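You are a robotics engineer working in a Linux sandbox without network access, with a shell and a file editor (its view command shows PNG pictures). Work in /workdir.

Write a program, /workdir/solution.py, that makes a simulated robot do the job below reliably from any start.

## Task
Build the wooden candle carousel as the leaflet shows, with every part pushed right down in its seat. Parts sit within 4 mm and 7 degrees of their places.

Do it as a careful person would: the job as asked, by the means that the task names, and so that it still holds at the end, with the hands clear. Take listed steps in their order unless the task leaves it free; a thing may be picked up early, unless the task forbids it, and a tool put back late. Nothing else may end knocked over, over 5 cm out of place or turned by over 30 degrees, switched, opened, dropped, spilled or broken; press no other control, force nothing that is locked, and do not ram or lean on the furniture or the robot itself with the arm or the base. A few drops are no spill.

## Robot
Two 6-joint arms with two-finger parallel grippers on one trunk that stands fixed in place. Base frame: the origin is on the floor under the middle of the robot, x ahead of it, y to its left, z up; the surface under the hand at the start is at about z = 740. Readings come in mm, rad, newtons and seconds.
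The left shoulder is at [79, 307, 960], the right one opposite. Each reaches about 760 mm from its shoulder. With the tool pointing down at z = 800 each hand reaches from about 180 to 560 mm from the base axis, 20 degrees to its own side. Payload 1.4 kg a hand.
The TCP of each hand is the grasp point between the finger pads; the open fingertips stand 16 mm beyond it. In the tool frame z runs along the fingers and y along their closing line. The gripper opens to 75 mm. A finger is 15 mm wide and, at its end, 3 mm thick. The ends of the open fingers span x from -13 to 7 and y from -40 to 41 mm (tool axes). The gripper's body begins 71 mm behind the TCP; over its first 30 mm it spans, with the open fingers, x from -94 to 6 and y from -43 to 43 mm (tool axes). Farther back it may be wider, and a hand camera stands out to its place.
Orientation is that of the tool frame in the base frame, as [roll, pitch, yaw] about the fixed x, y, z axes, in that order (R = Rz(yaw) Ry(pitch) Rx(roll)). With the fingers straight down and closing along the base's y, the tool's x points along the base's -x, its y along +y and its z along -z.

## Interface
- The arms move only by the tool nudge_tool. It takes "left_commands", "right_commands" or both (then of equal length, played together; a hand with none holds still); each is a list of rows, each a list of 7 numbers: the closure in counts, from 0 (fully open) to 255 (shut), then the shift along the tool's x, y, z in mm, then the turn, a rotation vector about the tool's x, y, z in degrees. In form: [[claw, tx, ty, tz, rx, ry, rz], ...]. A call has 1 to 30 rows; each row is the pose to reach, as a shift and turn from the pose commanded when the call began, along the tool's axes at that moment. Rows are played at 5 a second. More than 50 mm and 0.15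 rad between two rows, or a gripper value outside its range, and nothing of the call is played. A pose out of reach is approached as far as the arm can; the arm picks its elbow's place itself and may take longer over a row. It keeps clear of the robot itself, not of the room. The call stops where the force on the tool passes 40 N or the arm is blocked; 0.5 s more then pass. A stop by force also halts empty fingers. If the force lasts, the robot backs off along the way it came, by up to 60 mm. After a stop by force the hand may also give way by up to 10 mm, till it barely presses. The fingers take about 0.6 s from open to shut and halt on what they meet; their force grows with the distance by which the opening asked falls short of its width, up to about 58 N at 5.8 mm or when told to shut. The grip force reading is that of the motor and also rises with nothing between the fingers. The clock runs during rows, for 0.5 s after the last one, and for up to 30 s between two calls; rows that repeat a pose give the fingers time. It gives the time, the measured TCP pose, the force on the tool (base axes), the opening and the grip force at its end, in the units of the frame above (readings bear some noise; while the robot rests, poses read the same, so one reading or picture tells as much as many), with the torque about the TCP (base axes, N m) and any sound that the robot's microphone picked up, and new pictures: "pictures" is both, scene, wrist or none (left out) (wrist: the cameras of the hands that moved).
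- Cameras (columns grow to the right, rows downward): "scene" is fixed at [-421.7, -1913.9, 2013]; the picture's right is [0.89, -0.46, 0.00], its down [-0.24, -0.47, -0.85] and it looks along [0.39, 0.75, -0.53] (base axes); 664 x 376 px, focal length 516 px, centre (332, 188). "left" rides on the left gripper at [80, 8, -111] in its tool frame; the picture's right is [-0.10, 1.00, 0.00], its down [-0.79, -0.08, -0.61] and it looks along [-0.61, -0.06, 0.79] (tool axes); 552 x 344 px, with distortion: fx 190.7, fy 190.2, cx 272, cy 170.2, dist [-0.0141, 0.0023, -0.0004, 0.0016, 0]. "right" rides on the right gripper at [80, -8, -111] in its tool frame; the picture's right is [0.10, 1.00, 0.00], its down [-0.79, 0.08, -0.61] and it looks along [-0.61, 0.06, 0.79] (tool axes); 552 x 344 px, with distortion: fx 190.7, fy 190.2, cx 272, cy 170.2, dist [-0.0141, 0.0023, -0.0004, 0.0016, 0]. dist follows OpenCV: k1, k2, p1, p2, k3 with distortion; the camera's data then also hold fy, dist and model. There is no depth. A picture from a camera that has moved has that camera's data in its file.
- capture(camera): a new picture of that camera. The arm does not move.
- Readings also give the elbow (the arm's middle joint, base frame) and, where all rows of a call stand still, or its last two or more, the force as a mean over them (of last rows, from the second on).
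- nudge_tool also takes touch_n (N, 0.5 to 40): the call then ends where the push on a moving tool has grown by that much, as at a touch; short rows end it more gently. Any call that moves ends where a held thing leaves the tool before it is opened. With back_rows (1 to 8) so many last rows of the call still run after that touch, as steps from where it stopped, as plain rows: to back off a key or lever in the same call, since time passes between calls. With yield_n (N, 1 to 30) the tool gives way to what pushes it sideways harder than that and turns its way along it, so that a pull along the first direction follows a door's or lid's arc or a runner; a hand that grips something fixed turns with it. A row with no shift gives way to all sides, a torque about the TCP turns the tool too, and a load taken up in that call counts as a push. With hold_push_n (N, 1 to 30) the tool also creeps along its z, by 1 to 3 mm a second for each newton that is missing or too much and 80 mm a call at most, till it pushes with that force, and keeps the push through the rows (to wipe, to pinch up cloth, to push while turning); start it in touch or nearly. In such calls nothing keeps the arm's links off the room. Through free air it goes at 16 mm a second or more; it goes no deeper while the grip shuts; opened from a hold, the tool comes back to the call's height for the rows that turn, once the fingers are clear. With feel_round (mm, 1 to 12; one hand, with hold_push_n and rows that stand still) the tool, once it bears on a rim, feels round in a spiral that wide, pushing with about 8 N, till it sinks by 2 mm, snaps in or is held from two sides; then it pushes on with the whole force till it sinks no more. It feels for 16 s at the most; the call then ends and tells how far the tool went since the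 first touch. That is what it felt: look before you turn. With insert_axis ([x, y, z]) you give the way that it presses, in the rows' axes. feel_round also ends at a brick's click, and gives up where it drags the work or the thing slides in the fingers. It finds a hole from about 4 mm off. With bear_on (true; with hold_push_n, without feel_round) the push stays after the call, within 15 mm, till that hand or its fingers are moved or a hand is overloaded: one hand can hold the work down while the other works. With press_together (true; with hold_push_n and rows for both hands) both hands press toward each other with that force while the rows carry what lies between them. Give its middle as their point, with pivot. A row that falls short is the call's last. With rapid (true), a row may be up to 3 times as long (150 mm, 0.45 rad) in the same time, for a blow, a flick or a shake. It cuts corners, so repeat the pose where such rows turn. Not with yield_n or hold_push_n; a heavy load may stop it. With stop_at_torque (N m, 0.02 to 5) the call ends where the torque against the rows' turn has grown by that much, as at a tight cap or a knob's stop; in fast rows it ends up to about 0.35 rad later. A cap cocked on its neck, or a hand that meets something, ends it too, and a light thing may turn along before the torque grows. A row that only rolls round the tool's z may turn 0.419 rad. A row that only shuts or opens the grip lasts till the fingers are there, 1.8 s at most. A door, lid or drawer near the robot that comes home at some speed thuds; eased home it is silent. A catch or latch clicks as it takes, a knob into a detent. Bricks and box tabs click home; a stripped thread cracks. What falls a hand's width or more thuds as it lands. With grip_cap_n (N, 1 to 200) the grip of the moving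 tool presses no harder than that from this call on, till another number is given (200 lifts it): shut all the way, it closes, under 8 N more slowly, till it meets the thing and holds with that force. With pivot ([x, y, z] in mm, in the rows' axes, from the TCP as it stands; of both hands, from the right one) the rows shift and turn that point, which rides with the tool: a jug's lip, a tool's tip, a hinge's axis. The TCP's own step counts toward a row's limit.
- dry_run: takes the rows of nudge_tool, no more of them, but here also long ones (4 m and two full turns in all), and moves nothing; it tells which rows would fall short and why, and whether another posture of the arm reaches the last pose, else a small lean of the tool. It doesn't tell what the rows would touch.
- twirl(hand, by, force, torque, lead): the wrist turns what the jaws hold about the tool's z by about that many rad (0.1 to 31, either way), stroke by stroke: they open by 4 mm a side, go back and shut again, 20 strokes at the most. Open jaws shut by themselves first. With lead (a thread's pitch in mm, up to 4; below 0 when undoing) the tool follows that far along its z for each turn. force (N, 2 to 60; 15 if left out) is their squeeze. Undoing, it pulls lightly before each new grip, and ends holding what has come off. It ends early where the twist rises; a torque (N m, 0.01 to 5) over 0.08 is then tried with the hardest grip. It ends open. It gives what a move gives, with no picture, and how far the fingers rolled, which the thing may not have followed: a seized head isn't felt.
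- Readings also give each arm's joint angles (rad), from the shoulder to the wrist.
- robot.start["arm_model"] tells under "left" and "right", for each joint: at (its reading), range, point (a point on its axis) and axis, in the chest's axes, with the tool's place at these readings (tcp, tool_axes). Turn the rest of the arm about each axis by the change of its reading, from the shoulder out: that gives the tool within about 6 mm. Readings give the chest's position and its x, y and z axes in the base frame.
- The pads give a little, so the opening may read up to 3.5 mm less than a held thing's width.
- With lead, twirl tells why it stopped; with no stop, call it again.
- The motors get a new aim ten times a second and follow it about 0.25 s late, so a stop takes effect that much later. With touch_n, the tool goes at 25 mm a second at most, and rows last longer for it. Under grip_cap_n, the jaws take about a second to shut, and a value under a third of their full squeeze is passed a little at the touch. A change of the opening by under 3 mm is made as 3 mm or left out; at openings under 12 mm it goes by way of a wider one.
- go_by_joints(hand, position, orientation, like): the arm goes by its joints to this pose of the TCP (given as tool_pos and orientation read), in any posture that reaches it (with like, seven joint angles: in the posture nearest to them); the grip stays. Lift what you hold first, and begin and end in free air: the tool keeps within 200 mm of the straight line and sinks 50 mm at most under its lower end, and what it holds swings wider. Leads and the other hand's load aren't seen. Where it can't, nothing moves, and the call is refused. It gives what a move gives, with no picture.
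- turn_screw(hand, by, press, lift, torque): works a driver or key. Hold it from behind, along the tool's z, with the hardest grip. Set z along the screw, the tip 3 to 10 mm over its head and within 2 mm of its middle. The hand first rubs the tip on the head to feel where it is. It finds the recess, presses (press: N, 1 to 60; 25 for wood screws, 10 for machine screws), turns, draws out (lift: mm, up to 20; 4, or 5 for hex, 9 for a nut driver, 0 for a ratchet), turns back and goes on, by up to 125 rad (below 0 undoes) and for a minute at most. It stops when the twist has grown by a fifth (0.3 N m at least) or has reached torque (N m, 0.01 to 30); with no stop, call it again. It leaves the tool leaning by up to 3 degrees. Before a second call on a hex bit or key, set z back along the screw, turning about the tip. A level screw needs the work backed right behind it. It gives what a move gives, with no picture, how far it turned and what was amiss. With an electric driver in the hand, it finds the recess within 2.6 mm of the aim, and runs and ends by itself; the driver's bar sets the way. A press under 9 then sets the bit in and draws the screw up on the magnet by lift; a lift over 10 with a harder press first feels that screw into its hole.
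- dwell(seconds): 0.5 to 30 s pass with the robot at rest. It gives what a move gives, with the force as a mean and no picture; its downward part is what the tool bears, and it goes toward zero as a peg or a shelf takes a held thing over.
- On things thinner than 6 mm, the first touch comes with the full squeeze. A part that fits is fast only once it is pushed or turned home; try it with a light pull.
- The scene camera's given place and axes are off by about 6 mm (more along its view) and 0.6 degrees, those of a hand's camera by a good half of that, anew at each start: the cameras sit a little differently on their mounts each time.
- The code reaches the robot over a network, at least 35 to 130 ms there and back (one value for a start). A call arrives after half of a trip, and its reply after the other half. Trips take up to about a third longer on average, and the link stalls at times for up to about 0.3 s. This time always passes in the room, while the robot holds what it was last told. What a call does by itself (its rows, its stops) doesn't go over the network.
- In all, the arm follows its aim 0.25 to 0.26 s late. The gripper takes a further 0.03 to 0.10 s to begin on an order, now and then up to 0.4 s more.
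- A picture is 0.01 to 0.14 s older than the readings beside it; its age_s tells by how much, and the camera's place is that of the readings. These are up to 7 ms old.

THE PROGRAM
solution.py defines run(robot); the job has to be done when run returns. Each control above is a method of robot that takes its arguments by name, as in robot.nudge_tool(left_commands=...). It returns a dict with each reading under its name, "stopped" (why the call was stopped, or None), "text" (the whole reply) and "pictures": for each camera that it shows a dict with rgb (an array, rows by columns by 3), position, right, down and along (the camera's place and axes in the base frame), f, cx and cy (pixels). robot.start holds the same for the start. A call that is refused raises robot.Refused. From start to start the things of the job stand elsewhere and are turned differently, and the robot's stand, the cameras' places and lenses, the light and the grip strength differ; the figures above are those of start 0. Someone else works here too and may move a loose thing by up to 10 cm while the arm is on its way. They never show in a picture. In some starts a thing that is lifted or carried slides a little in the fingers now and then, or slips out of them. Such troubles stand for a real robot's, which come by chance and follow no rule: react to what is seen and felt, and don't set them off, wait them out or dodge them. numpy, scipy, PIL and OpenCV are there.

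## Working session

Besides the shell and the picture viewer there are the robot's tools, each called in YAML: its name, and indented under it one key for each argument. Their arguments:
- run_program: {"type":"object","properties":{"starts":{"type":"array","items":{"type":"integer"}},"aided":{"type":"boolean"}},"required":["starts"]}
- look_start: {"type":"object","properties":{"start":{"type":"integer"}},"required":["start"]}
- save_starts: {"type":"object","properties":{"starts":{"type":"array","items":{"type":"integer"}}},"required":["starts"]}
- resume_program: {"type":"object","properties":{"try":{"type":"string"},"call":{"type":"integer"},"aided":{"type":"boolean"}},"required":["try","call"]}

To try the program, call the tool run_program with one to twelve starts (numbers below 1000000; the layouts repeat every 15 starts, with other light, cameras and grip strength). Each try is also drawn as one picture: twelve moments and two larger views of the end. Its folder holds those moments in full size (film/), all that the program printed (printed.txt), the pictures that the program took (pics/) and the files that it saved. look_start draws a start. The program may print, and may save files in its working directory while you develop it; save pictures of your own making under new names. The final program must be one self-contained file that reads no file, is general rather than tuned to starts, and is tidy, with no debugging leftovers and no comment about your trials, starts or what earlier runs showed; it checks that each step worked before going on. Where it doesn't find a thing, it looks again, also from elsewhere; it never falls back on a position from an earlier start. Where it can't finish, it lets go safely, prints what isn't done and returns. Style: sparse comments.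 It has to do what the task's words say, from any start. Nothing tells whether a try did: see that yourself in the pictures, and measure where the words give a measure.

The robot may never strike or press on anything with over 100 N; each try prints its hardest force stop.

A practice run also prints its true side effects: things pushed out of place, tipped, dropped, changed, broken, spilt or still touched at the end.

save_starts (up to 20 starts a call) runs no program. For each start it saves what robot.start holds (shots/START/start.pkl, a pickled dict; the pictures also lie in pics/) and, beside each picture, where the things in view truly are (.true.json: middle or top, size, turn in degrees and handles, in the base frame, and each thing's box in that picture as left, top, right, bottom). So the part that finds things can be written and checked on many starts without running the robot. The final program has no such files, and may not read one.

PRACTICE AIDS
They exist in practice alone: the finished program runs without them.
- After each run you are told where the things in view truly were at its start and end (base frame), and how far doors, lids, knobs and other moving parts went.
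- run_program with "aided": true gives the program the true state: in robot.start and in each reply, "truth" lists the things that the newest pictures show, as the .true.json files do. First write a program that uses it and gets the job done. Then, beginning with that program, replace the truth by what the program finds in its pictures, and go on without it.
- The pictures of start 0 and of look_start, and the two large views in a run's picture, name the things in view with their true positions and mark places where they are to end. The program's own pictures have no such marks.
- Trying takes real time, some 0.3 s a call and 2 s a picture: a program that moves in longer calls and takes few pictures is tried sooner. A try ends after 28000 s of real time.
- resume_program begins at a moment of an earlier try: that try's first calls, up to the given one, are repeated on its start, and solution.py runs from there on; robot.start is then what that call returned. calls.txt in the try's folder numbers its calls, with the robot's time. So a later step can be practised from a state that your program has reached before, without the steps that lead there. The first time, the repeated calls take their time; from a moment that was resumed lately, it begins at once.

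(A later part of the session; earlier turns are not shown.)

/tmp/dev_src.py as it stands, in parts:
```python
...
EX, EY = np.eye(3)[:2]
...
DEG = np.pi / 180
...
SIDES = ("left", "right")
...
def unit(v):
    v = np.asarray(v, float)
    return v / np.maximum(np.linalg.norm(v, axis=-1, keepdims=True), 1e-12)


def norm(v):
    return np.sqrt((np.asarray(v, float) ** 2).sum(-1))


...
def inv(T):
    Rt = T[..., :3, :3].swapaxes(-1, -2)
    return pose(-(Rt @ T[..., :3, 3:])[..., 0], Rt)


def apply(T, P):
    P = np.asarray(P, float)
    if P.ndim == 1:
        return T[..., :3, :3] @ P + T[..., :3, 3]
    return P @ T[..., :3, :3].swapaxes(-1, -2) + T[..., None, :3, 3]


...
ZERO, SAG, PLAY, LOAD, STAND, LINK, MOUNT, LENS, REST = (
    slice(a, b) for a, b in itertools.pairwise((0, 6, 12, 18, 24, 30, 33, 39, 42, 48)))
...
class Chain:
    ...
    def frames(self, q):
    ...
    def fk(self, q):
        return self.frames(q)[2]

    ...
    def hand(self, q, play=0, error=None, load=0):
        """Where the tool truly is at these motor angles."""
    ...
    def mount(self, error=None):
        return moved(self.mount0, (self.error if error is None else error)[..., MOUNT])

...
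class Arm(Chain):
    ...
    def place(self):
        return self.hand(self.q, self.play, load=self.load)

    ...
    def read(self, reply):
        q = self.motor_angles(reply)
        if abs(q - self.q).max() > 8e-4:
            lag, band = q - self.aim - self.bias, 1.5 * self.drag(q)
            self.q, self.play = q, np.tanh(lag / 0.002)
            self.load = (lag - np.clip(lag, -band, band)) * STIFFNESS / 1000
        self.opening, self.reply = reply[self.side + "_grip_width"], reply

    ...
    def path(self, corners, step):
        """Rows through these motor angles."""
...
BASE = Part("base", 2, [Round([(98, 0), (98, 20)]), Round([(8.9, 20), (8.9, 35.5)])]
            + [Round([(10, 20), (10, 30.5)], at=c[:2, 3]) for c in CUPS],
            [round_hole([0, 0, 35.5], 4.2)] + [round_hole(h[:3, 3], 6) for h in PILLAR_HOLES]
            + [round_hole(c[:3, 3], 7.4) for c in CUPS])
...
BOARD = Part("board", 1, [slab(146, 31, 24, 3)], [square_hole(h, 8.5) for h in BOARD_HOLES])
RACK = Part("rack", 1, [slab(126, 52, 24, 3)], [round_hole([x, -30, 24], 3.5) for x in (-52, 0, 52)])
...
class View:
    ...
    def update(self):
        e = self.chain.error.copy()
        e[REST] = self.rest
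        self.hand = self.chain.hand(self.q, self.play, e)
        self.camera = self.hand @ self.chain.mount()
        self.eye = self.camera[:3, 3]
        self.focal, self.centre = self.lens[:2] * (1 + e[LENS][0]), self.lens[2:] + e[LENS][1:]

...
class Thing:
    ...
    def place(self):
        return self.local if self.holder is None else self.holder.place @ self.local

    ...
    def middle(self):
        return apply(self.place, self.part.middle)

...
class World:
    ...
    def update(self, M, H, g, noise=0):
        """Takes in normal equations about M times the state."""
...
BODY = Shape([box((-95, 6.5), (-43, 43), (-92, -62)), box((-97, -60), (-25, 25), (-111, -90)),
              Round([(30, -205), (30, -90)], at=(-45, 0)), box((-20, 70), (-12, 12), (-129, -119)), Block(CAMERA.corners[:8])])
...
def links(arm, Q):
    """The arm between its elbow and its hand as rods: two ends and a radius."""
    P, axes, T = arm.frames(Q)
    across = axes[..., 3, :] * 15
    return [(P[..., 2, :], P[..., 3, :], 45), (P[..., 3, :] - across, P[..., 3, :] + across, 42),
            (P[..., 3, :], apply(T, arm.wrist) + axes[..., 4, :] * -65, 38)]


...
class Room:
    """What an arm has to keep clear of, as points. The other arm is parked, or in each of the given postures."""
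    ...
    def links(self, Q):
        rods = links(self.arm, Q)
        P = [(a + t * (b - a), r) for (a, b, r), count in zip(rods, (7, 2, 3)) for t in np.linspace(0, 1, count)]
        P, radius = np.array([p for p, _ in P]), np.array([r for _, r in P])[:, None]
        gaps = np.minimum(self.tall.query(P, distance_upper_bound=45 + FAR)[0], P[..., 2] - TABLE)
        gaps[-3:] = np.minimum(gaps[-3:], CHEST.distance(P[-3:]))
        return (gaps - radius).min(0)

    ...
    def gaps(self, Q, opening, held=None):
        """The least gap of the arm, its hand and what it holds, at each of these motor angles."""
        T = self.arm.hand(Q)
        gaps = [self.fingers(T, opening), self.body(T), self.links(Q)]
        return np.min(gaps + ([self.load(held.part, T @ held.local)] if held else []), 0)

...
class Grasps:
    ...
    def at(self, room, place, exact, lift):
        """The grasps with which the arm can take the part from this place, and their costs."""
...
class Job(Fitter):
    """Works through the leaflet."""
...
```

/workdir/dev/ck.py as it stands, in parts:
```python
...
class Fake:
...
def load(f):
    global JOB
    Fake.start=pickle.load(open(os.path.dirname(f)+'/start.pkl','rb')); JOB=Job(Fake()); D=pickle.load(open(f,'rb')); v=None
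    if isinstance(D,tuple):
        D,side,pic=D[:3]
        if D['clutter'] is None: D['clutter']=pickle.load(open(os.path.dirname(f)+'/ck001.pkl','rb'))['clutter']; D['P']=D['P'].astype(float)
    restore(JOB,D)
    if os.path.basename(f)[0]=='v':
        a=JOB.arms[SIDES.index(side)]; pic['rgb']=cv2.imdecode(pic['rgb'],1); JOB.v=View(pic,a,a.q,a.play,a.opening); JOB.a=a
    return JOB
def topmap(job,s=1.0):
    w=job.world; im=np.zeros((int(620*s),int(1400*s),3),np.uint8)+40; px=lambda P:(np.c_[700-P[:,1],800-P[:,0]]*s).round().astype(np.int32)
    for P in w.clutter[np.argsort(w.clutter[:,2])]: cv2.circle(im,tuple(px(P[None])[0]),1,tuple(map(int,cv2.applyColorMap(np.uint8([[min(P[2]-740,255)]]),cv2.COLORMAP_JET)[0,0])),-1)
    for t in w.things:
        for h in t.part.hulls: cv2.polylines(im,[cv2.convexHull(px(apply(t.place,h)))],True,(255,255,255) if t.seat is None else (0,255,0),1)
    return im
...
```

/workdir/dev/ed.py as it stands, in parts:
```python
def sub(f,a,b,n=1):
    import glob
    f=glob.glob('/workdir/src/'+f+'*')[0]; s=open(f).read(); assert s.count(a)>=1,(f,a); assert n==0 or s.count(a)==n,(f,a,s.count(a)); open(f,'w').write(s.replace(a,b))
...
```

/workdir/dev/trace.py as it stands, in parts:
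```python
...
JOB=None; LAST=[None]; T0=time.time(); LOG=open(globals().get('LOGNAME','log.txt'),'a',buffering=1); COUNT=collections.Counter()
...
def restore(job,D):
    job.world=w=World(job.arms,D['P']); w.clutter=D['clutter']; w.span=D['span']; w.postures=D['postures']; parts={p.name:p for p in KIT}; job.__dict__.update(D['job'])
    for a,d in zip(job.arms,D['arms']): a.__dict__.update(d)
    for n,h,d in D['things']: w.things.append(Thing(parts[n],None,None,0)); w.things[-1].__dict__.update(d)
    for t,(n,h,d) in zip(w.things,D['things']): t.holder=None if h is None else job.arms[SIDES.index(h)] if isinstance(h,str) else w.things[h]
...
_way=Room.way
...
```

```bash
cd /workdir; export OMP_NUM_THREADS=1 OPENBLAS_NUM_THREADS=1; cat > /tmp/g2.py <<'E'
exec(open('/workdir/dev/ck.py').read().split("if __name__")[0])
np.set_printoptions(precision=1,suppress=True,linewidth=200)
import glob
def selfgap(arm,q):
    T=arm.fk(q); P=apply(T,BODY.surface); a,b,r=links(arm,q)[0]
    t=np.clip((P-a)@(b-a)/((b-a)@(b-a)),0,1); d=norm(P-a-t[:,None]*(b-a)); k=d.argmin()
    return round(d[k]),BODY.surface[k],round(t[k],2)
for run,v,sg,t0,t1 in (('038_start21',159,-1,824,862),('036_start6',341,-1,1982,1993),('037_start3',296,1,1394,1401)):
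    j=load(f'/workdir/runs/{run}/v{v:04d}.pkl'); arm=j.arms[sg<0]; print(run, 'other',arm.other.q/DEG)
    lean={float(l.split()[0]) for l in open(f'/workdir/runs/{run}/log.txt') if 'leant' in l}
    room=Room(j.world,arm,postures=[arm.other.q])
    for l in open(f'/workdir/runs/{run}/sends.txt'):
        w=l.split()
        if int(w[0])==sg and t0<float(w[1])<t1:
            x=np.array(w[4:],float); q0,aim0,aim,q=x[:24].reshape(4,6); T=arm.hand(q)
            g=[min((norm(room.points-(a+t*(b-a))).min()-r,tuple(room.points[norm(room.points-(a+t*(b-a))).argmin()].round().tolist())) for t in np.linspace(0,1,9)) for a,b,r in links(arm,q)]
            print(w[1],'LEAN' if float(w[1]) in lean else '    ',q/DEG,'self',selfgap(arm,q),'links',[(round(a),b) for a,b in g][::2])
# all runs: least self gap
rows=[]
for d in sorted(glob.glob('/workdir/runs/03[678]_start*')):
    best=(999,)
    for l in open(d+'/sends.txt').readlines()[::3]:
        w=l.split(); q=np.array(w[22:28],float); arm=j.arms[int(w[0])<0]
        if abs(q[4]-np.pi/2)>0.5 or q[3]>1.2 or q[3]<-0.8: best=min(best,(*selfgap(arm,q),w[1],q/DEG),key=lambda b:b[0])
    print(d[-12:],best)
print(arm.low/DEG,arm.high/DEG)
E
python3 /tmp/g2.py | cut -c1-230
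```

```text
038_start21 other [ 51.2  31.3  81.9  50.4 140.2  46.2]
826.3 LEAN [ 17.8  57.4  67.2  34.4  21.2 -79.4] self (38, array([ -74.4,    6. , -191.7]), np.float64(1.0)) links [(65, (399.0, -79.0, 1072.0)), (90, (426.0, -62.0, 1016.0))]
827.3      [ 17.6  58.3  66.6  34.9  20.8 -80. ] self (38, array([ -74.4,    6. , -191.7]), np.float64(1.0)) links [(65, (399.0, -79.0, 1016.0)), (92, (426.0, -62.0, 1016.0))]
828.4      [ 17.6  58.2  66.   35.7  20.5 -80. ] self (38, array([ -74.4,    6. , -191.7]), np.float64(1.0)) links [(66, (389.0, -82.0, 1072.0)), (93, (426.0, -62.0, 1016.0))]
829.4      [ 17.6  59.   65.1  35.3  20.4 -79.9] self (38, array([ -74.4,    6. , -191.7]), np.float64(1.0)) links [(66, (399.0, -79.0, 1016.0)), (94, (426.0, -62.0, 1016.0))]
830.4      [ 17.5  59.   65.1  36.6  20.4 -79.7] self (38, array([ -74.4,    6. , -191.7]), np.float64(1.0)) links [(66, (399.0, -79.0, 1016.0)), (94, (426.0, -62.0, 1016.0))]
831.5      [ 17.6  59.   64.2  36.3  19.8 -80. ] self (39, array([ -74.4,    6. , -191.7]), np.float64(1.0)) links [(66, (389.0, -82.0, 1072.0)), (94, (426.0, -62.0, 1016.0))]
832.6      [ 17.6  59.4  63.8  37.6  20.4 -79.7] self (38, array([ -74.4,    6. , -191.7]), np.float64(1.0)) links [(66, (389.0, -82.0, 1072.0)), (95, (426.0, -62.0, 1016.0))]
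833.6 LEAN [ 17.4  60.   63.1  38.4  20.3 -79.8] self (38, array([ -74.4,    6. , -191.7]), np.float64(1.0)) links [(67, (399.0, -79.0, 1016.0)), (97, (426.0, -62.0, 1016.0))]
834.7      [ 17.3  60.6  62.   38.6  19.9 -80.3] self (39, array([ -74.4,    6. , -191.7]), np.float64(1.0)) links [(68, (399.0, -79.0, 1016.0)), (99, (426.0, -62.0, 1016.0))]
835.7      [ 17.2  60.6  62.   39.   19.1 -80.1] self (39, array([ -74.4,    6. , -191.7]), np.float64(1.0)) links [(68, (399.0, -79.0, 1016.0)), (99, (426.0, -62.0, 1016.0))]
837.2      [ 17.5  58.   67.1  34.7  21.1 -79.6] self (38, array([ -74.4,    6. , -191.7]), np.float64(1.0)) links [(67, (399.0, -79.0, 1016.0)), (93, (426.0, -62.0, 1016.0))]
838.2      [ 17.3  58.2  67.1  34.2  20.  -79.8] self (39, array([ -74.4,    6. , -191.7]), np.float64(1.0)) links [(67, (399.0, -79.0, 1016.0)), (94, (426.0, -62.0, 1016.0))]
839.3      [ 17.2  59.1  66.4  35.4  19.7 -80.4] self (39, array([ -74.4,    6. , -191.7]), np.float64(1.0)) links [(67, (399.0, -79.0, 1016.0)), (96, (426.0, -62.0, 1016.0))]
840.4      [ 17.3  59.   66.6  34.4  19.4 -80. ] self (39, array([ -74.4,    6. , -191.7]), np.float64(1.0)) links [(67, (399.0, -79.0, 1016.0)), (95, (426.0, -62.0, 1016.0))]
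841.5      [ 17.2  57.6  67.4  34.   19.4 -80. ] self (39, array([ -74.4,    6. , -191.7]), np.float64(1.0)) links [(68, (389.0, -82.0, 1072.0)), (94, (426.0, -62.0, 1016.0))]
842.5      [ 17.1  58.   67.8  34.5  19.4 -80.2] self (39, array([ -74.4,    6. , -191.7]), np.float64(1.0)) links [(69, (399.0, -79.0, 1016.0)), (95, (426.0, -62.0, 1016.0))]
843.5      [ 17.1  58.   68.1  33.2  19.2 -80.2] self (39, array([ -74.4,    6. , -191.7]), np.float64(1.0)) links [(69, (399.0, -79.0, 1016.0)), (95, (426.0, -62.0, 1016.0))]
845.0      [ 17.1  57.9  68.4  33.7  19.8 -80.1] self (39, array([ -74.4,    6. , -191.7]), np.float64(1.0)) links [(69, (399.0, -79.0, 1016.0)), (95, (426.0, -62.0, 1016.0))]
846.1      [ 17.1  58.   68.5  33.   19.5 -80.1] self (39, array([ -74.4,    6. , -191.7]), np.float64(1.0)) links [(68, (399.0, -79.0, 1016.0)), (95, (426.0, -62.0, 1016.0))]
847.1      [ 17.1  58.   68.5  33.4  19.6 -80.6] self (39, array([ -74.4,    6. , -191.7]), np.float64(1.0)) links [(68, (399.0, -79.0, 1016.0)), (95, (426.0, -62.0, 1016.0))]
848.1      [ 17.2  58.   68.5  32.8  19.6 -80.6] self (39, array([ -74.4,    6. , -191.7]), np.float64(1.0)) links [(68, (399.0, -79.0, 1016.0)), (95, (426.0, -62.0, 1016.0))]
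849.2      [ 17.2  57.9  68.9  32.6  19.8 -80.4] self (39, array([ -74.4,    6. , -191.7]), np.float64(1.0)) links [(68, (399.0, -79.0, 1016.0)), (95, (426.0, -62.0, 1016.0))]
850.2      [ 17.1  57.7  68.9  32.8  19.8 -80.4] self (39, array([ -74.4,    6. , -191.7]), np.float64(1.0)) links [(68, (399.0, -79.0, 1016.0)), (95, (426.0, -62.0, 1016.0))]
851.2      [ 17.2  57.9  69.4  31.9  19.4 -80.2] self (39, array([ -74.4,    6. , -191.7]), np.float64(1.0)) links [(67, (399.0, -79.0, 1016.0)), (94, (426.0, -62.0, 1016.0))]
852.3      [ 17.3  57.4  69.4  32.2  19.5 -80.2] self (39, array([ -74.4,    6. , -191.7]), np.float64(1.0)) links [(68, (399.0, -79.0, 1016.0)), (93, (426.0, -62.0, 1016.0))]
853.3      [ 17.3  57.5  69.5  31.6  20.1 -80.1] self (39, array([ -74.4,    6. , -191.7]), np.float64(1.0)) links [(67, (399.0, -79.0, 1016.0)), (93, (426.0, -62.0, 1016.0))]
854.5      [ 17.2  57.7  69.7  31.8  19.8 -80.3] self (39, array([ -74.4,    6. , -191.7]), np.float64(1.0)) links [(67, (399.0, -79.0, 1016.0)), (94, (426.0, -62.0, 1016.0))]
856.2 LEAN [ 17.9  57.9  68.9  33.3  21.2 -80.1] self (38, array([ -74.4,    6. , -191.7]), np.float64(1.0)) links [(63, (399.0, -79.0, 1016.0)), (89, (426.0, -62.0, 1016.0))]
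857.8 LEAN [ 17.4  64.   55.7  46.7  20.9 -80.5] self (38, array([ -74.4,    6. , -191.7]), np.float64(1.0)) links [(67, (409.0, -75.0, 1016.0)), (104, (426.0, -62.0, 1016.0))]
858.8 LEAN [ 17.6  61.2  62.4  39.8  20.6 -80.3] self (38, array([ -74.4,    6. , -191.7]), np.float64(1.0)) links [(65, (399.0, -79.0, 1016.0)), (97, (426.0, -62.0, 1016.0))]
860.5 LEAN [ 17.8  61.9  60.2  41.4  21.8 -77.7] self (38, array([ -74.4,    6. , -194.7]), np.float64(1.0)) links [(64, (399.0, -79.0, 1016.0)), (98, (426.0, -62.0, 1016.0))]
861.8 LEAN [ 17.1  55.5  67.3  35.   18.3 -77.4] self (39, array([ -74.4,    6. , -188.8]), np.float64(1.0)) links [(67, (399.0, -79.0, 1072.0)), (95, (426.0, -62.0, 1016.0))]
036_start6 other [-42.6   3.4  86.7  73.1  89.5  -2.2]
1982.7      [ 28.6  64.9  44.2  54.4 127.   17.3] self (26, array([ -51.8,  -27.8, -205. ]), np.float64(1.0)) links [(75, (436.0, -53.0, 941.0)), (43, (580.0, 31.0, 930.0))]
1984.2 LEAN [ 28.   66.   46.2  46.3 127.2  17.6] self (26, array([ -51.8,  -27.8, -205. ]), np.float64(1.0)) links [(63, (436.0, -53.0, 941.0)), (36, (587.0, 23.0, 924.0))]
1986.5 LEAN [ 27.9  66.2  47.1  46.7 127.2  18. ] self (26, array([ -54.7,  -26.9, -205. ]), np.float64(1.0)) links [(59, (436.0, -53.0, 941.0)), (31, (585.0, 18.0, 921.0))]
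1988.4 LEAN [ 26.3  69.6  45.   43.5 126.5  15.7] self (26, array([ -51.8,  -27.8, -205. ]), np.float64(1.0)) links [(49, (436.0, -53.0, 941.0)), (28, (582.0, 16.0, 920.0))]
1990.5 LEAN [ 26.2  69.6  44.9  44.1 126.5  15.8] self (26, array([ -51.8,  -27.8, -205. ]), np.float64(1.0)) links [(49, (436.0, -53.0, 941.0)), (28, (582.0, 16.0, 920.0))]
1991.5 LEAN [ 25.5  69.6  46.1  43.9 123.   15.8] self (26, array([ -51.8,  -27.8, -205. ]), np.float64(1.0)) links [(50, (436.0, -53.0, 941.0)), (31, (580.0, 14.0, 919.0))]
1992.5 LEAN [ 25.2  68.3  49.   42.9 120.5  15.7] self (27, array([ -51.8,  -27.8, -205. ]), np.float64(1.0)) links [(52, (436.0, -53.0, 941.0)), (34, (580.0, 14.0, 919.0))]
037_start3 other [-42.7   3.5  86.1  73.   89.3  -2.4]
1394.5      [ 54.9  53.   65.1  81.8  79.2 -19.5] self (31, array([ -24. ,  -19.4, -205. ]), np.float64(0.89)) links [(87, (363.0, -138.0, 937.0)), (94, (361.0, -137.0, 936.0))]
1395.9 LEAN [ 55.7  54.4  65.9  72.6  79.6 -18.5] self (34, array([ -47.3,  -12.1, -205. ]), np.float64(1.0)) links [(74, (363.0, -138.0, 937.0)), (79, (358.0, -131.0, 932.0))]
1398.0 LEAN [ 55.7  54.6  66.1  72.3  79.6 -18.6] self (34, array([ -47.3,  -12.1, -205. ]), np.float64(1.0)) links [(72, (363.0, -138.0, 937.0)), (77, (358.0, -131.0, 932.0))]
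1400.1 LEAN [ 56.5  54.2  70.2  62.6  79.9 -17.7] self (34, array([ -47.3,  -12.1, -205. ]), np.float64(1.0)) links [(64, (359.0, -135.0, 934.0)), (67, (356.0, -114.0, 921.0))]
/036_start10 (26, array([ -28.5,   23.4, -205. ]), np.float64(1.0), '138.8', array([ 5.5, 59.7, 56.6, 51.9, 51.4, 35.6]))
/036_start11 (25, array([ -73.3,    4.6, -205. ]), np.float64(1.0), '1032.4', array([ 28.6,  -2.5, 144.1,  31. , 125.6,  81.9]))
/036_start12 (26, array([ -60.2,  -24.3, -205. ]), np.float64(1.0), '294.8', array([ 10.1, -21.8, 158.5,   0.4,  51.9, -32.7]))
/036_start13 (25, array([ -70.1,  -16.5, -205. ]), np.float64(1.0), '1491.0', array([ 30.5,  45.5, 100.7, -17.9,  55.6, -58.3]))
/036_start14 (25, array([ -71.7,   10.4, -205. ]), np.float64(1.0), '1162.7', array([ 63.5,  11.4, 111.8,   4.4, 126.9,  70.6]))
s/036_start2 (26, array([ -62.7,  -22.5, -205. ]), np.float64(1.0), '474.1', array([-16.8,  22.1, 140.5, -24.5,  54.7, -39.3]))
s/036_start3 (26, array([ -62.7,  -22.5, -205. ]), np.float64(1.0), '341.7', array([  5. ,  17.8, 157. , -34.4,  47.5, -37.8]))
s/036_start4 (25, array([ -70.1,   16.5, -205. ]), np.float64(1.0), '516.0', array([ 23.4,  43.6,  94.2,  21.9,  50.2, -57.6]))
s/036_start5 (25, array([ -72.6,    7.5, -205. ]), np.float64(0.98), '1176.6', array([ 24.8,  12.6,  94.2,  79.4,  54.8, -80.9]))
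s/036_start6 (25, array([ -72.6,   -7.5, -205. ]), np.float64(1.0), '260.6', array([ 22.9,  19.2, 130.6,  30.1,  52.6, -76.6]))
s/036_start8 (26, array([ -57.5,  -25.8, -205. ]), np.float64(1.0), '207.0', array([ -4.8,  42. ,  89.4,   2.3,  52.7, -27.9]))
s/036_start9 (26, array([ -70.1,  -16.5, -205. ]), np.float64(1.0), '375.2', array([-37.5,  26.7, 128.6,  -2.8,  43.1, -56.4]))
s/037_start0 (26, array([ -57.5,   25.8, -205. ]), np.float64(1.0), '216.6', array([ 21.1,  37.8,  97.4,  -2.8,  53.6, -24.2]))
s/037_start1 (25, array([ -70.1,   16.5, -205. ]), np.float64(1.0), '1149.5', array([-51.2,  15.9, 115.9,  51.6,  48.5, -51.1]))
/037_start12 (25, array([ -72.6,    7.5, -205. ]), np.float64(1.0), '785.4', array([ 30.2,  22.7,  88.7,  76.4, 125.1, 106.8]))
/037_start14 (25, array([ -71.7,   10.4, -205. ]), np.float64(1.0), '717.0', array([ 16.1,  50.9,  64.9,  53.5,  54.6, -70.7]))
s/037_start3 (25, array([ -70.1,   16.5, -205. ]), np.float64(1.0), '1878.8', array([ 10.1,  55. ,  75.7,  14.7,  55.9, -62.2]))
s/037_start4 (28, array([ -17.8,   -9. , -205. ]), np.float64(0.94), '209.3', array([  7.6,  58.9,  60.2,  82. , 115. , -80.1]))
s/037_start6 (25, array([ -70.1,   16.5, -205. ]), np.float64(1.0), '1068.2', array([ 31.2,  40.7,  51.9,  57.2,  52.3, -47.8]))
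s/037_start7 (25, array([ -72.6,    7.5, -205. ]), np.float64(1.0), '1045.2', array([  1.8,  -1.3, 121.1,  58.3,  54.8, -76.4]))
s/037_start9 (25, array([ -70.1,   16.5, -205. ]), np.float64(1.0), '829.4', array([ 23.3,  40.7,  62.3,  56.9,  56.8, -63.5]))
/038_start17 (25, array([ -70.1,  -16.5, -205. ]), np.float64(1.0), '472.7', array([-15.9,  32.2, 127.6, -11.8,  46.5, -53.3]))
/038_start18 (25, array([ -72.6,    7.5, -205. ]), np.float64(1.0), '1026.3', array([ 56.4,  10.1, 110.6,  11.7, 128.4,  72.1]))
/038_start19 (25, array([ -65. ,   20.5, -205. ]), np.float64(1.0), '410.4', array([  4.4, -10.9, 165.5, -13.2,  52.9, -46.9]))
/038_start20 (24, array([ -70.1,  -16.5, -205. ]), np.float64(0.97), '1340.6', array([ 37.2,   4.8,  85.4,  81.8, 127.3,  68.2]))
/038_start21 (25, array([ -70.1,  -16.5, -205. ]), np.float64(1.0), '260.8', array([ 14. ,  17.8, 134.6,  21.3,  55.1, -65. ]))
/038_start22 (25, array([ -73.6,    1.5, -205. ]), np.float64(0.99), '1728.6', array([ 31.8,   8.2, 100.1,  78.3, 127.9,  93.7]))
/038_start23 (25, array([ -72.6,   -7.5, -205. ]), np.float64(1.0), '303.1', array([ 55.2,  -9.8, 141.3,  30.1, 127.3,  75.7]))
/038_start24 (25, array([ -71.7,  -10.4, -205. ]), np.float64(1.0), '1254.3', array([ -4.8,  50.8,  77.9,  52. , 126.9,  69.3]))
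/038_start25 (26, array([ -65.7,   21.7, -203.5]), np.float64(1.0), '324.8', array([ 13.3,  19.8, 152.7, -25.2, 132.1,  46.5]))
/038_start26 (25, array([ -73.3,    4.6, -205. ]), np.float64(1.0), '927.4', array([ 23.6,  47.3,  90. ,  67.2,  51.7, -81.2]))
/038_start27 (25, array([ -70.1,  -16.5, -205. ]), np.float64(1.0), '487.4', array([ -8.3,  17.5, 112.2,  27.4,  48.2, -57.7]))
/038_start28 (25, array([ -73.3,    4.6, -205. ]), np.float64(1.0), '756.3', array([ 26.9,  45.2,  78.4,  58.5,  52.7, -81.6]))
[-148.  -88.    2.  -88.    2. -118.] [173. 118. 175.  88. 178. 118.]
```

```bash
cd /workdir; export OMP_NUM_THREADS=1 OPENBLAS_NUM_THREADS=1; cat > /tmp/g3.py <<'E'
exec(open('/workdir/dev/ck.py').read().split("if __name__")[0])
np.set_printoptions(precision=0,suppress=True,linewidth=200)
ims=[]
for run,v,sg in (('038_start21',163,-1),('036_start6',341,-1),('037_start3',296,1)):
    j=load(f'/workdir/runs/{run}/v{v:04d}.pkl'); arm=j.arms[sg<0]
    im=topmap(j,.9)
    for a in j.arms:
        P,_,T=a.frames(a.q); print(run,a.side,a.q/DEG,P[1:].tolist() and P[1:].round().tolist(),T[:3,3])
        Q=np.r_[P,[T[:3,3]]]; px=(np.c_[700-Q[:,1],800-Q[:,0]]*.9).round().astype(np.int32); cv2.polylines(im,[px],False,(0,0,255),2)
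        for h in BODY.hulls: H=apply(T,h); cv2.polylines(im,[cv2.convexHull((np.c_[700-H[:,1],800-H[:,0]]*.9).round().astype(np.int32))],True,(255,128,0),1)
    ims.append(np.pad(im,((0,120),(0,0),(0,0)))[:660,280:980])
    print([ (t.part.name,t.middle.round().tolist()) for t in j.world.things if t.part in (BASE,RACK,BOARD)])
ims.append(ims[0]*0)
cv2.imwrite('/workdir/v/a.png',np.vstack([np.hstack(ims[:2]),np.hstack(ims[2:])]))
E
python3 /tmp/g3.py | cut -c1-230; ls runs/038_start21/film runs/037_start3/film
```

```text
038_start21 left [ 51.  32.  82.  52. 140.  46.] [[73.0, 284.0, 960.0], [160.0, 177.0, 1185.0], [317.0, -16.0, 1142.0], [353.0, -61.0, 1081.0], [354.0, -18.0, 1049.0]] [415.  33. 936.]
038_start21 right [ 18.  61.  62.  40.  21. -80.] [[79.0, -294.0, 960.0], [300.0, -224.0, 1087.0], [526.0, -152.0, 1002.0], [582.0, -134.0, 942.0], [539.0, -113.0, 919.0]] [524.  -6. 834.]
[('base', [486.0, 38.0, 757.0]), ('rack', [514.0, 299.0, 751.0]), ('board', [485.0, -279.0, 752.0])]
036_start6 left [-43.   3.  87.  73.  90.  -2.] [[75.0, 313.0, 960.0], [86.0, 324.0, 1224.0], [267.0, 490.0, 1283.0], [310.0, 530.0, 1224.0], [290.0, 511.0, 1178.0]] [ 287.  509. 1040.]
036_start6 right [ 28.  66.  47.  47. 127.  18.] [[78.0, -291.0, 960.0], [291.0, -178.0, 1067.0], [511.0, -61.0, 1025.0], [566.0, -32.0, 969.0], [552.0, -64.0, 929.0]] [ 583. -125.  809.]
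[('base', [476.0, 44.0, 759.0]), ('rack', [513.0, 301.0, 751.0]), ('board', [486.0, -281.0, 753.0])]
037_start3 left [ 56.  55.  66.  72.  80. -19.] [[71.0, 283.0, 960.0], [192.0, 106.0, 1113.0], [328.0, -94.0, 1040.0], [340.0, -112.0, 959.0], [309.0, -77.0, 934.0]] [261. -25. 815.]
037_start3 right [-43.   4.  86.  73.  89.  -2.] [[75.0, -314.0, 960.0], [86.0, -325.0, 1223.0], [266.0, -490.0, 1285.0], [310.0, -531.0, 1226.0], [291.0, -512.0, 1181.0]] [ 288. -511. 1043.]
[('base', [468.0, -99.0, 757.0]), ('rack', [425.0, 162.0, 751.0]), ('board', [410.0, -377.0, 753.0])]
runs/037_start3/film:
00_0s.png
01_50s.png
02_130s.png
03_202s.png
04_310s.png
05_492s.png
06_691s.png
07_901s.png
08_1112s.png
09_1370s.png
10_1686s.png
11_2033s.png

runs/038_start21/film:
00_0s.png
01_48s.png
02_130s.png
03_206s.png
04_328s.png
05_506s.png
06_694s.png
07_917s.png
08_1133s.png
09_1392s.png
10_1712s.png
11_2070s.png
```

View /workdir/v/a.png

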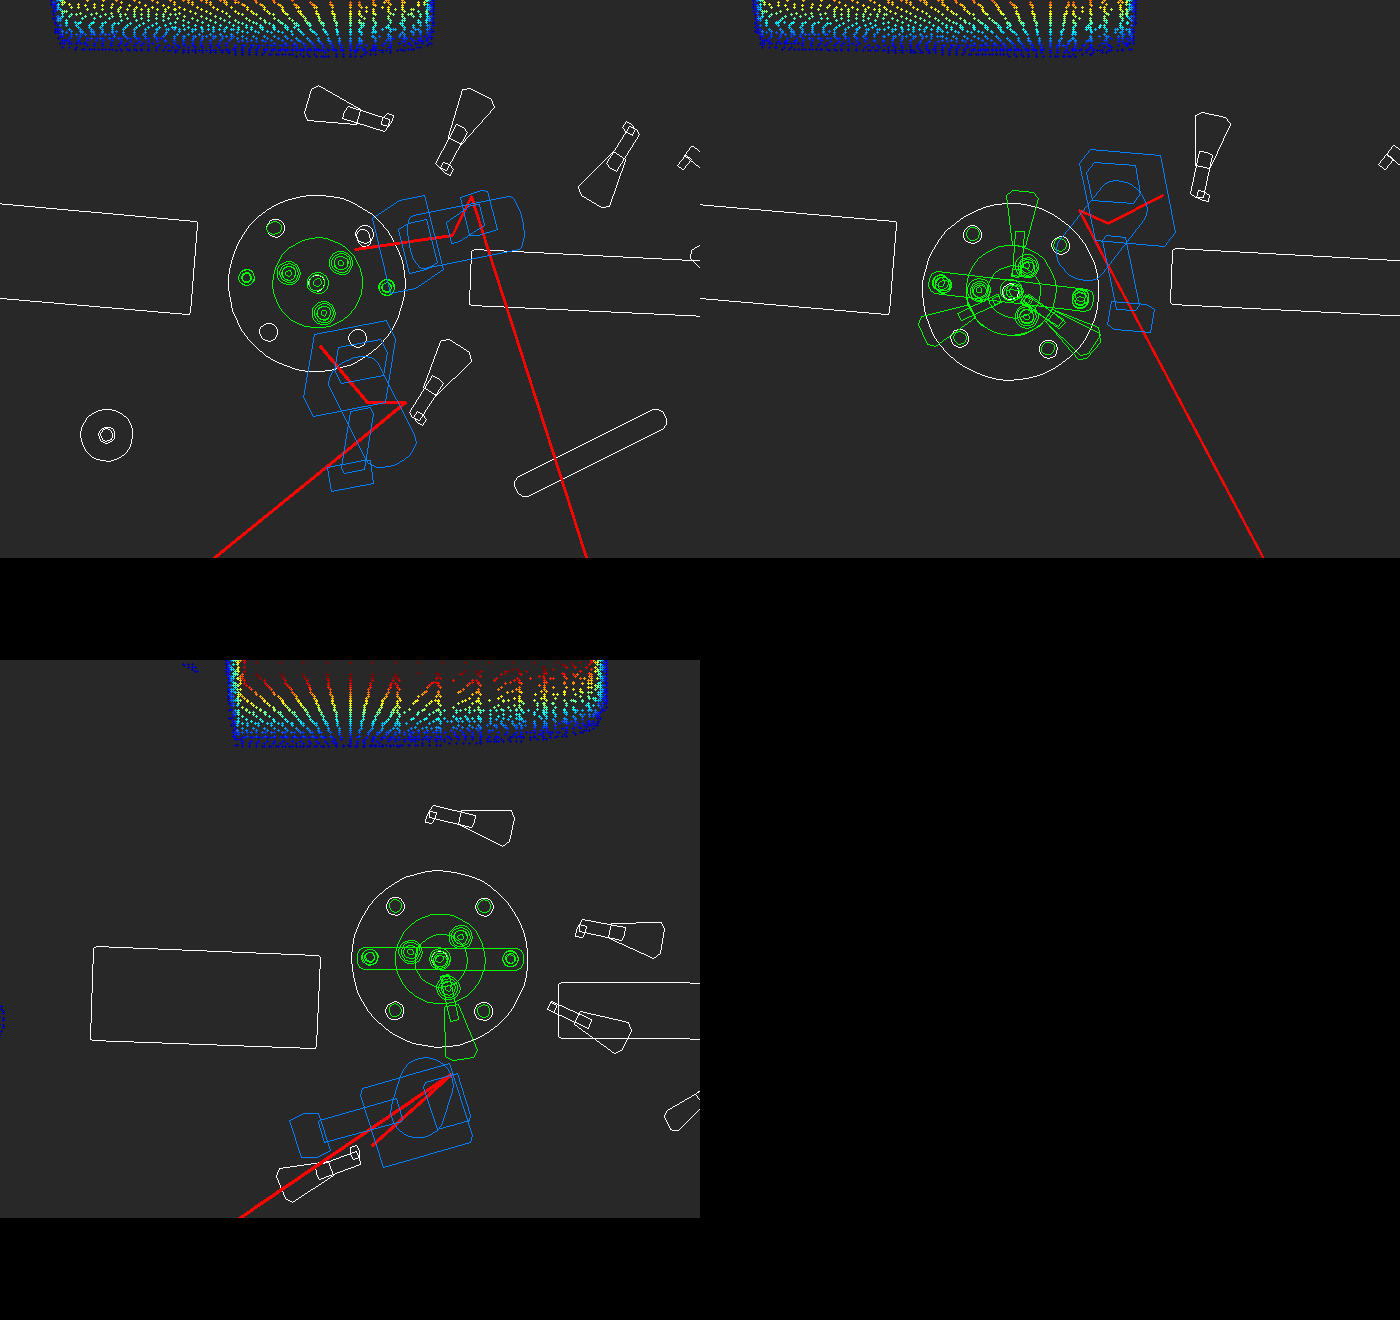

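View /workdir/runs/038_start21/film/07_917s.png

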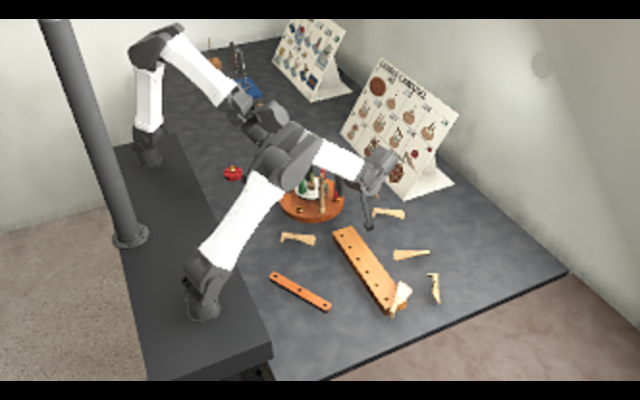

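```bash
cd /workdir; export OMP_NUM_THREADS=1 OPENBLAS_NUM_THREADS=1; cat > /tmp/g4.py <<'E'
exec(open('/workdir/dev/ck.py').read().split("if __name__")[0])
np.set_printoptions(precision=2,suppress=True,linewidth=200)
j=load(f'/workdir/runs/038_start21/v0163.pkl')
for a in j.arms:
    q=a.at.copy(); q[5]=0; P,ax,T=a.frames(q); Ti=inv(T); print(a.side,'wrist',a.wrist,'P3..5 in tool',apply(Ti,P[3:]).round(),'axis4',Ti[:3,:3]@ax[4],'end',apply(Ti,links(a,q)[2][1]))
# draw the rods of the other arm in lookout pictures
ims=[]
for run,v in (('038_start21',163),('038_start21',177),('038_start21',224),('038_start21',186),('038_start19',150),('038_start19',151),('038_start19',260),('038_start19',261),('038_start22',200)):
    j=load(f'/workdir/runs/{run}/v{v:04d}.pkl'); V=j.v; V.update(); o=j.a.other
    im=cv2.resize(V.rgb[...,::-1],None,fx=1,fy=1).copy(); C=inv(j.a.place@j.a.mount()); q=o.q+o.error[ZERO]
    D=o.place@inv(o.fk(o.q))
    for n,(a,b,r) in enumerate(links(o,o.q)):
        for p in (a,b):
            X=apply(C@D,p)
            if X[2]>60:
                d=unit(X); e1=unit(np.cross(d,EX)); e2=np.cross(d,e1); R=X+r*(np.outer(np.cos(np.arange(0,6.3,.2)),e1)+np.outer(np.sin(np.arange(0,6.3,.2)),e2))
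                cv2.polylines(im,[(R[:,:2]/R[:,2:]*190.5+[272,170]).round().astype(np.int32)],True,[(0,0,255),(0,255,0),(255,0,0)][n],1)
    im=im[::-1,::-1].copy(); cv2.putText(im,f'{run} {v} sees {o.side}',(3,14),0,.5,(0,255,255),1); ims.append(im)
cv2.imwrite('/workdir/v/a.png',np.vstack([np.hstack(ims[i:i+3]) for i in (0,3,6)]))
E
python3 /tmp/g4.py | cut -c1-230
```

```text
left wrist [ -44.02    0.   -166.29] P3..5 in tool [[ -44.    1. -240.]
 [ -83.   -0. -166.]
 [ -44.    0. -131.]] axis4 [-1.  0. -0.] end [  20.98   -0.   -166.29]
right wrist [ -43.98    0.04 -166.32] P3..5 in tool [[ -44.    1. -240.]
 [ -83.    0. -166.]
 [ -44.    0. -131.]] axis4 [ 1.  0. -0.] end [-108.98    0.04 -166.32]
```

View /workdir/v/a.png

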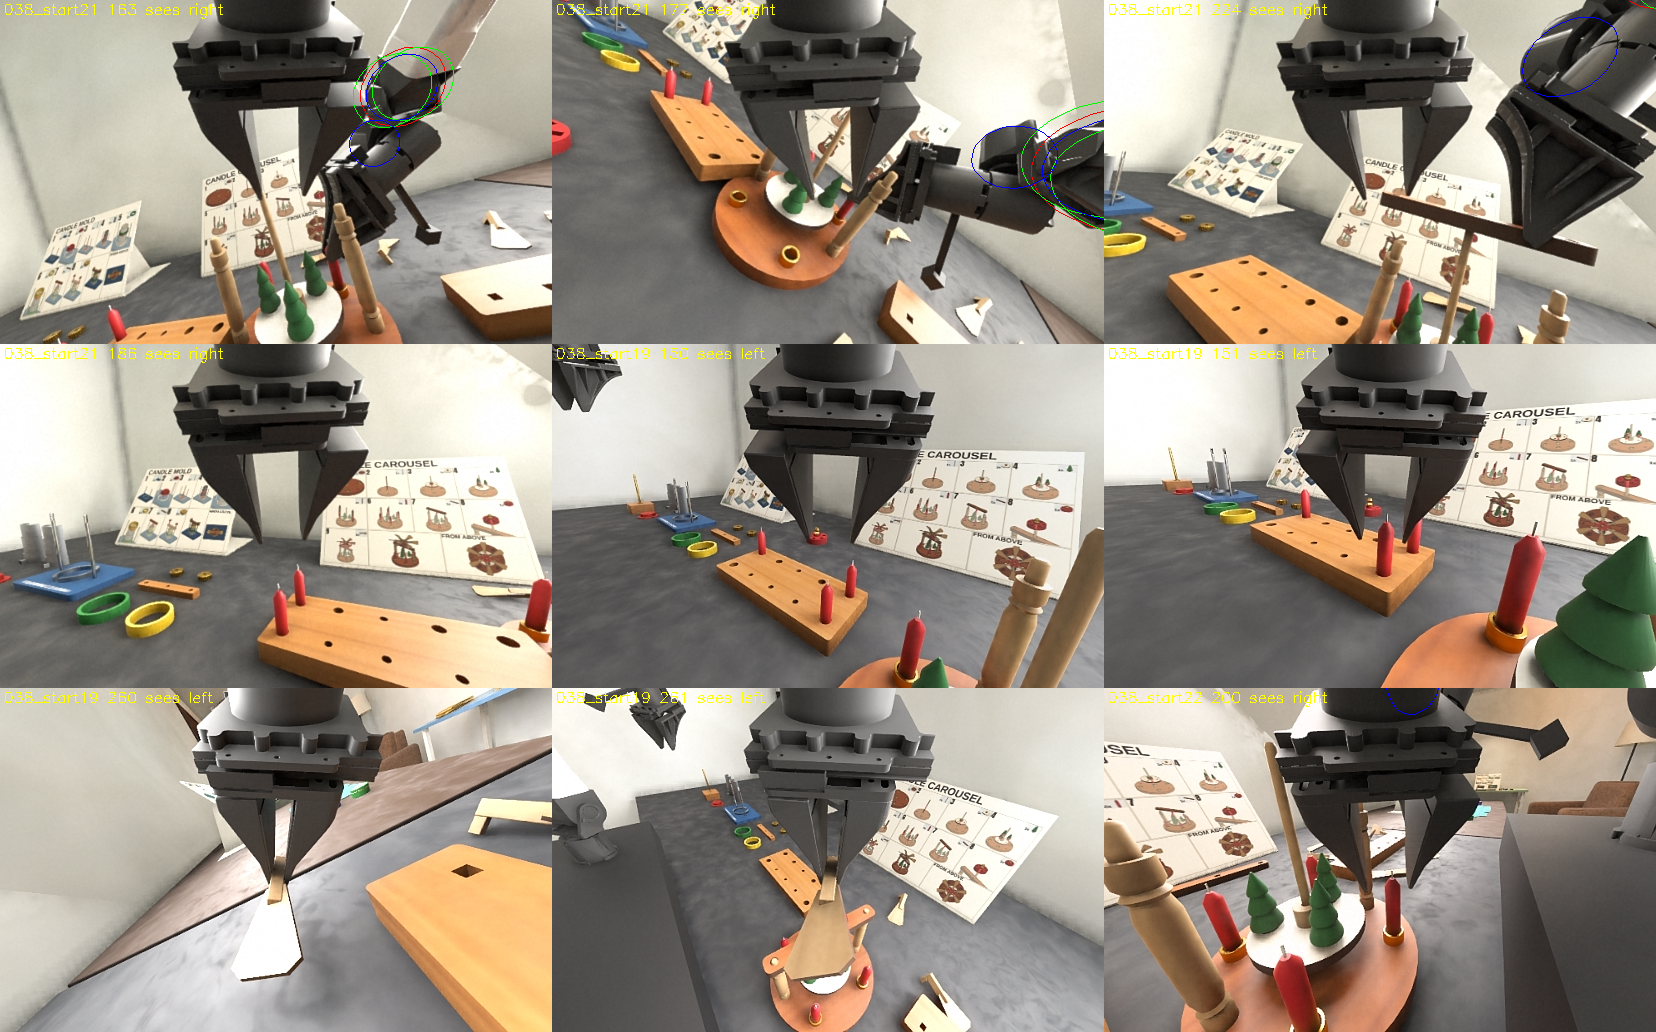

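```bash
cd /workdir; export OMP_NUM_THREADS=1 OPENBLAS_NUM_THREADS=1; cat dev/ed.py; python3 - <<'E'
exec(open('/workdir/dev/ed.py').read())
sub('45',"apply(T, arm.wrist) + axes[..., 4, :] * -65, 38)]","apply(T, arm.wrist) + axes[..., 4, :] * 65 * arm.sign, 38)]")
E
cat > dev/t_way.py <<'E'
exec(open('/workdir/dev/ck.py').read().split("if __name__")[0])
import glob
for f in sorted(glob.glob('/workdir/runs/03[6-9]_start*/noway*.pkl')):
    D,side,start,goal,opening=pickle.load(open(f,'rb'))
    if (f[:-6],tuple(start.round(2)),tuple(goal.round(2)))==globals().get('last'): continue
    last=(f[:-6],tuple(start.round(2)),tuple(goal.round(2)))
    Fake.start=pickle.load(open(os.path.dirname(f)+'/start.pkl','rb')); JOB=j=Job(Fake()); restore(j,D); arm=j.arms[SIDES.index(side)]
    room,held=j.room(arm),j.held(arm); out=[]
    for m in (24,10):
        t=time.process_time(); r=[_way(room,start,goal,opening,held,m) for _ in range(3)]
        out.append(f'{m}: {[len(x) if x else 0 for x in r]} {(time.process_time()-t)/3:.1f}s')
    T=arm.hand(np.array([start,goal]))
    print(f[14:],side,held and held.part.name,T[:,:3,3].ravel().round(),room.gaps(np.array([start,goal]),opening,held),*out)
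E
python3 dev/t_way.py | cut -c1-200
```

```text
def sub(f,a,b,n=1):
    import glob
    f=glob.glob('/workdir/src/'+f+'*')[0]; s=open(f).read(); assert s.count(a)>=1,(f,a); assert n==0 or s.count(a)==n,(f,a,s.count(a)); open(f,'w').write(s.replace(a,b))
def cut(f,a,b,new):
    import glob
    f=glob.glob('/workdir/src/'+f+'*')[0]; s=open(f).read(); assert s.count(a)==1,(f,a,s.count(a)); i=s.index(a); j=s.index(b,i+len(a)) if b else len(s); open(f,'w').write(s[:i]+new+s[j:])
036_start12/noway1.pkl left None [ 276.  508. 1036.  206. -158. 1007.] [30.   3.5] 24: [0, 3, 0] 0.3s 10: [0, 3, 0] 0.2s
036_start12/noway3.pkl left None [ 275.  509. 1044.  196. -164. 1037.] [30.  29.3] 24: [0, 4, 0] 0.4s 10: [4, 3, 4] 0.2s
036_start12/noway4.pkl left None [ 196. -164. 1039.  277.  508. 1037.] [26.6 30. ] 24: [0, 0, 0] 0.4s 10: [0, 4, 3] 0.3s
036_start13/noway1.pkl left None [ 279.  508. 1036.  219.  -66.  989.] [30. -7.] 24: [3, 3, 0] 0.2s 10: [3, 3, 3] 0.1s
036_start13/noway3.pkl left None [ 279.  508. 1036.  235.  -89. 1077.] [30.  20.8] 24: [0, 0, 0] 0.4s 10: [0, 0, 0] 0.4s
036_start13/noway5.pkl left None [ 279.  508. 1036.  228.  -66. 1025.] [30.  25.7] 24: [4, 0, 0] 0.4s 10: [0, 0, 4] 0.4s
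036_start13/noway7.pkl left None [ 279.  508. 1036.  219.  -58. 1010.] [30.  25.5] 24: [0, 0, 0] 0.5s 10: [3, 3, 4] 0.2s
036_start5/noway1.pkl left None [ 282.  518. 1038.  208. -105. 1097.] [30.  22.9] 24: [4, 0, 3] 0.1s 10: [4, 3, 3] 0.1s
036_start8/noway1.pkl left None [ 286.  516. 1040.  216.  -43.  985.] [30. 19.] 24: [0, 0, 0] 0.5s 10: [3, 3, 0] 0.2s
037_start0/noway1.pkl right None [ 329. -173.  983.  287. -513. 1039.] [21.7 30. ] 24: [3, 3, 0] 0.1s 10: [2, 2, 2] 0.0s
037_start1/noway1.pkl left None [ 281.  507. 1040.  209. -141. 1035.] [30.  27.6] 24: [4, 3, 0] 0.4s 10: [3, 0, 3] 0.3s
037_start12/noway1.pkl left None [ 376. -139.  837.  277.  507. 1036.] [ 7.7 30. ] 24: [0, 3, 3] 0.3s 10: [3, 3, 3] 0.3s
037_start3/noway1.pkl right vane [ 623. -116.  797.  264.  -29.  873.] [14.1 20.8] 24: [5, 5, 0] 0.9s 10: [5, 5, 5] 0.6s
037_start6/noway1.pkl left vane [313. -29. 785. 337. 392. 903.] [22.  25.5] 24: [4, 4, 4] 0.2s 10: [3, 3, 4] 0.2s
038_start20/noway1.pkl right None [ 303. -251.  830.  300. -518. 1044.] [ 8.2 30. ] 24: [0, 3, 0] 0.5s 10: [3, 3, 3] 0.5s
038_start27/noway1.pkl right None [ 265. -277.  930.  501. -252.  799.] [30.  11.3] 24: [0, 0, 0] 0.6s 10: [0, 0, 0] 0.5s
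038_start27/noway10.pkl right None [ 265. -277.  930.  505. -254.  798.] [30.   8.8] 24: [0, 0, 0] 0.5s 10: [0, 0, 0] 0.5s
038_start27/noway13.pkl right None [ 265. -277.  930.  501. -252.  799.] [30.  11.3] 24: [0, 0, 0] 0.6s 10: [0, 0, 0] 0.6s
038_start27/noway14.pkl right vane [ 507. -266.  801.  221. -575.  864.] [16.4 21.7] 24: [0, 0, 0] 0.6s 10: [0, 0, 0] 0.8s
038_start27/noway16.pkl right vane [ 507. -266.  801.  495. -308.  883.] [16.4 30. ] 24: [0, 0, 0] 0.8s 10: [0, 0, 0] 0.8s
038_start27/noway2.pkl right None [ 265. -277.  930.  501. -252.  799.] [30.  11.3] 24: [0, 0, 0] 0.5s 10: [0, 0, 0] 0.7s
038_start27/noway3.pkl right None [ 265. -277.  930.  505. -254.  798.] [30.   8.8] 24: [0, 0, 0] 0.5s 10: [0, 0, 0] 0.5s
038_start27/noway5.pkl right None [ 265. -277.  930.  501. -252.  799.] [30.  11.3] 24: [0, 0, 0] 0.5s 10: [0, 0, 0] 0.6s
038_start27/noway7.pkl right None [ 265. -277.  930.  505. -254.  798.] [30.   8.8] 24: [0, 0, 0] 0.5s 10: [0, 0, 0] 0.5s
038_start28/noway1.pkl left None [ 276.  505. 1037.  227. -124. 1073.] [30.  25.4] 24: [0, 5, 0] 0.2s 10: [0, 4, 4] 0.3s
038_start28/noway3.pkl left None [ 276.  505. 1037.  233.  -99. 1032.] [30.  20.8] 24: [4, 0, 0] 0.3s 10: [0, 0, 4] 0.3s
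038_start28/noway4.pkl left None [ 234.  -94. 1034.  277.  507. 1037.] [18.7 30. ] 24: [0, 0, 0] 0.3s 10: [0, 4, 0] 0.3s
038_start28/noway6.pkl left None [ 276.  510. 1041.  223. -113. 1064.] [30.  29.8] 24: [0, 0, 3] 0.4s 10: [3, 3, 0] 0.2s
```

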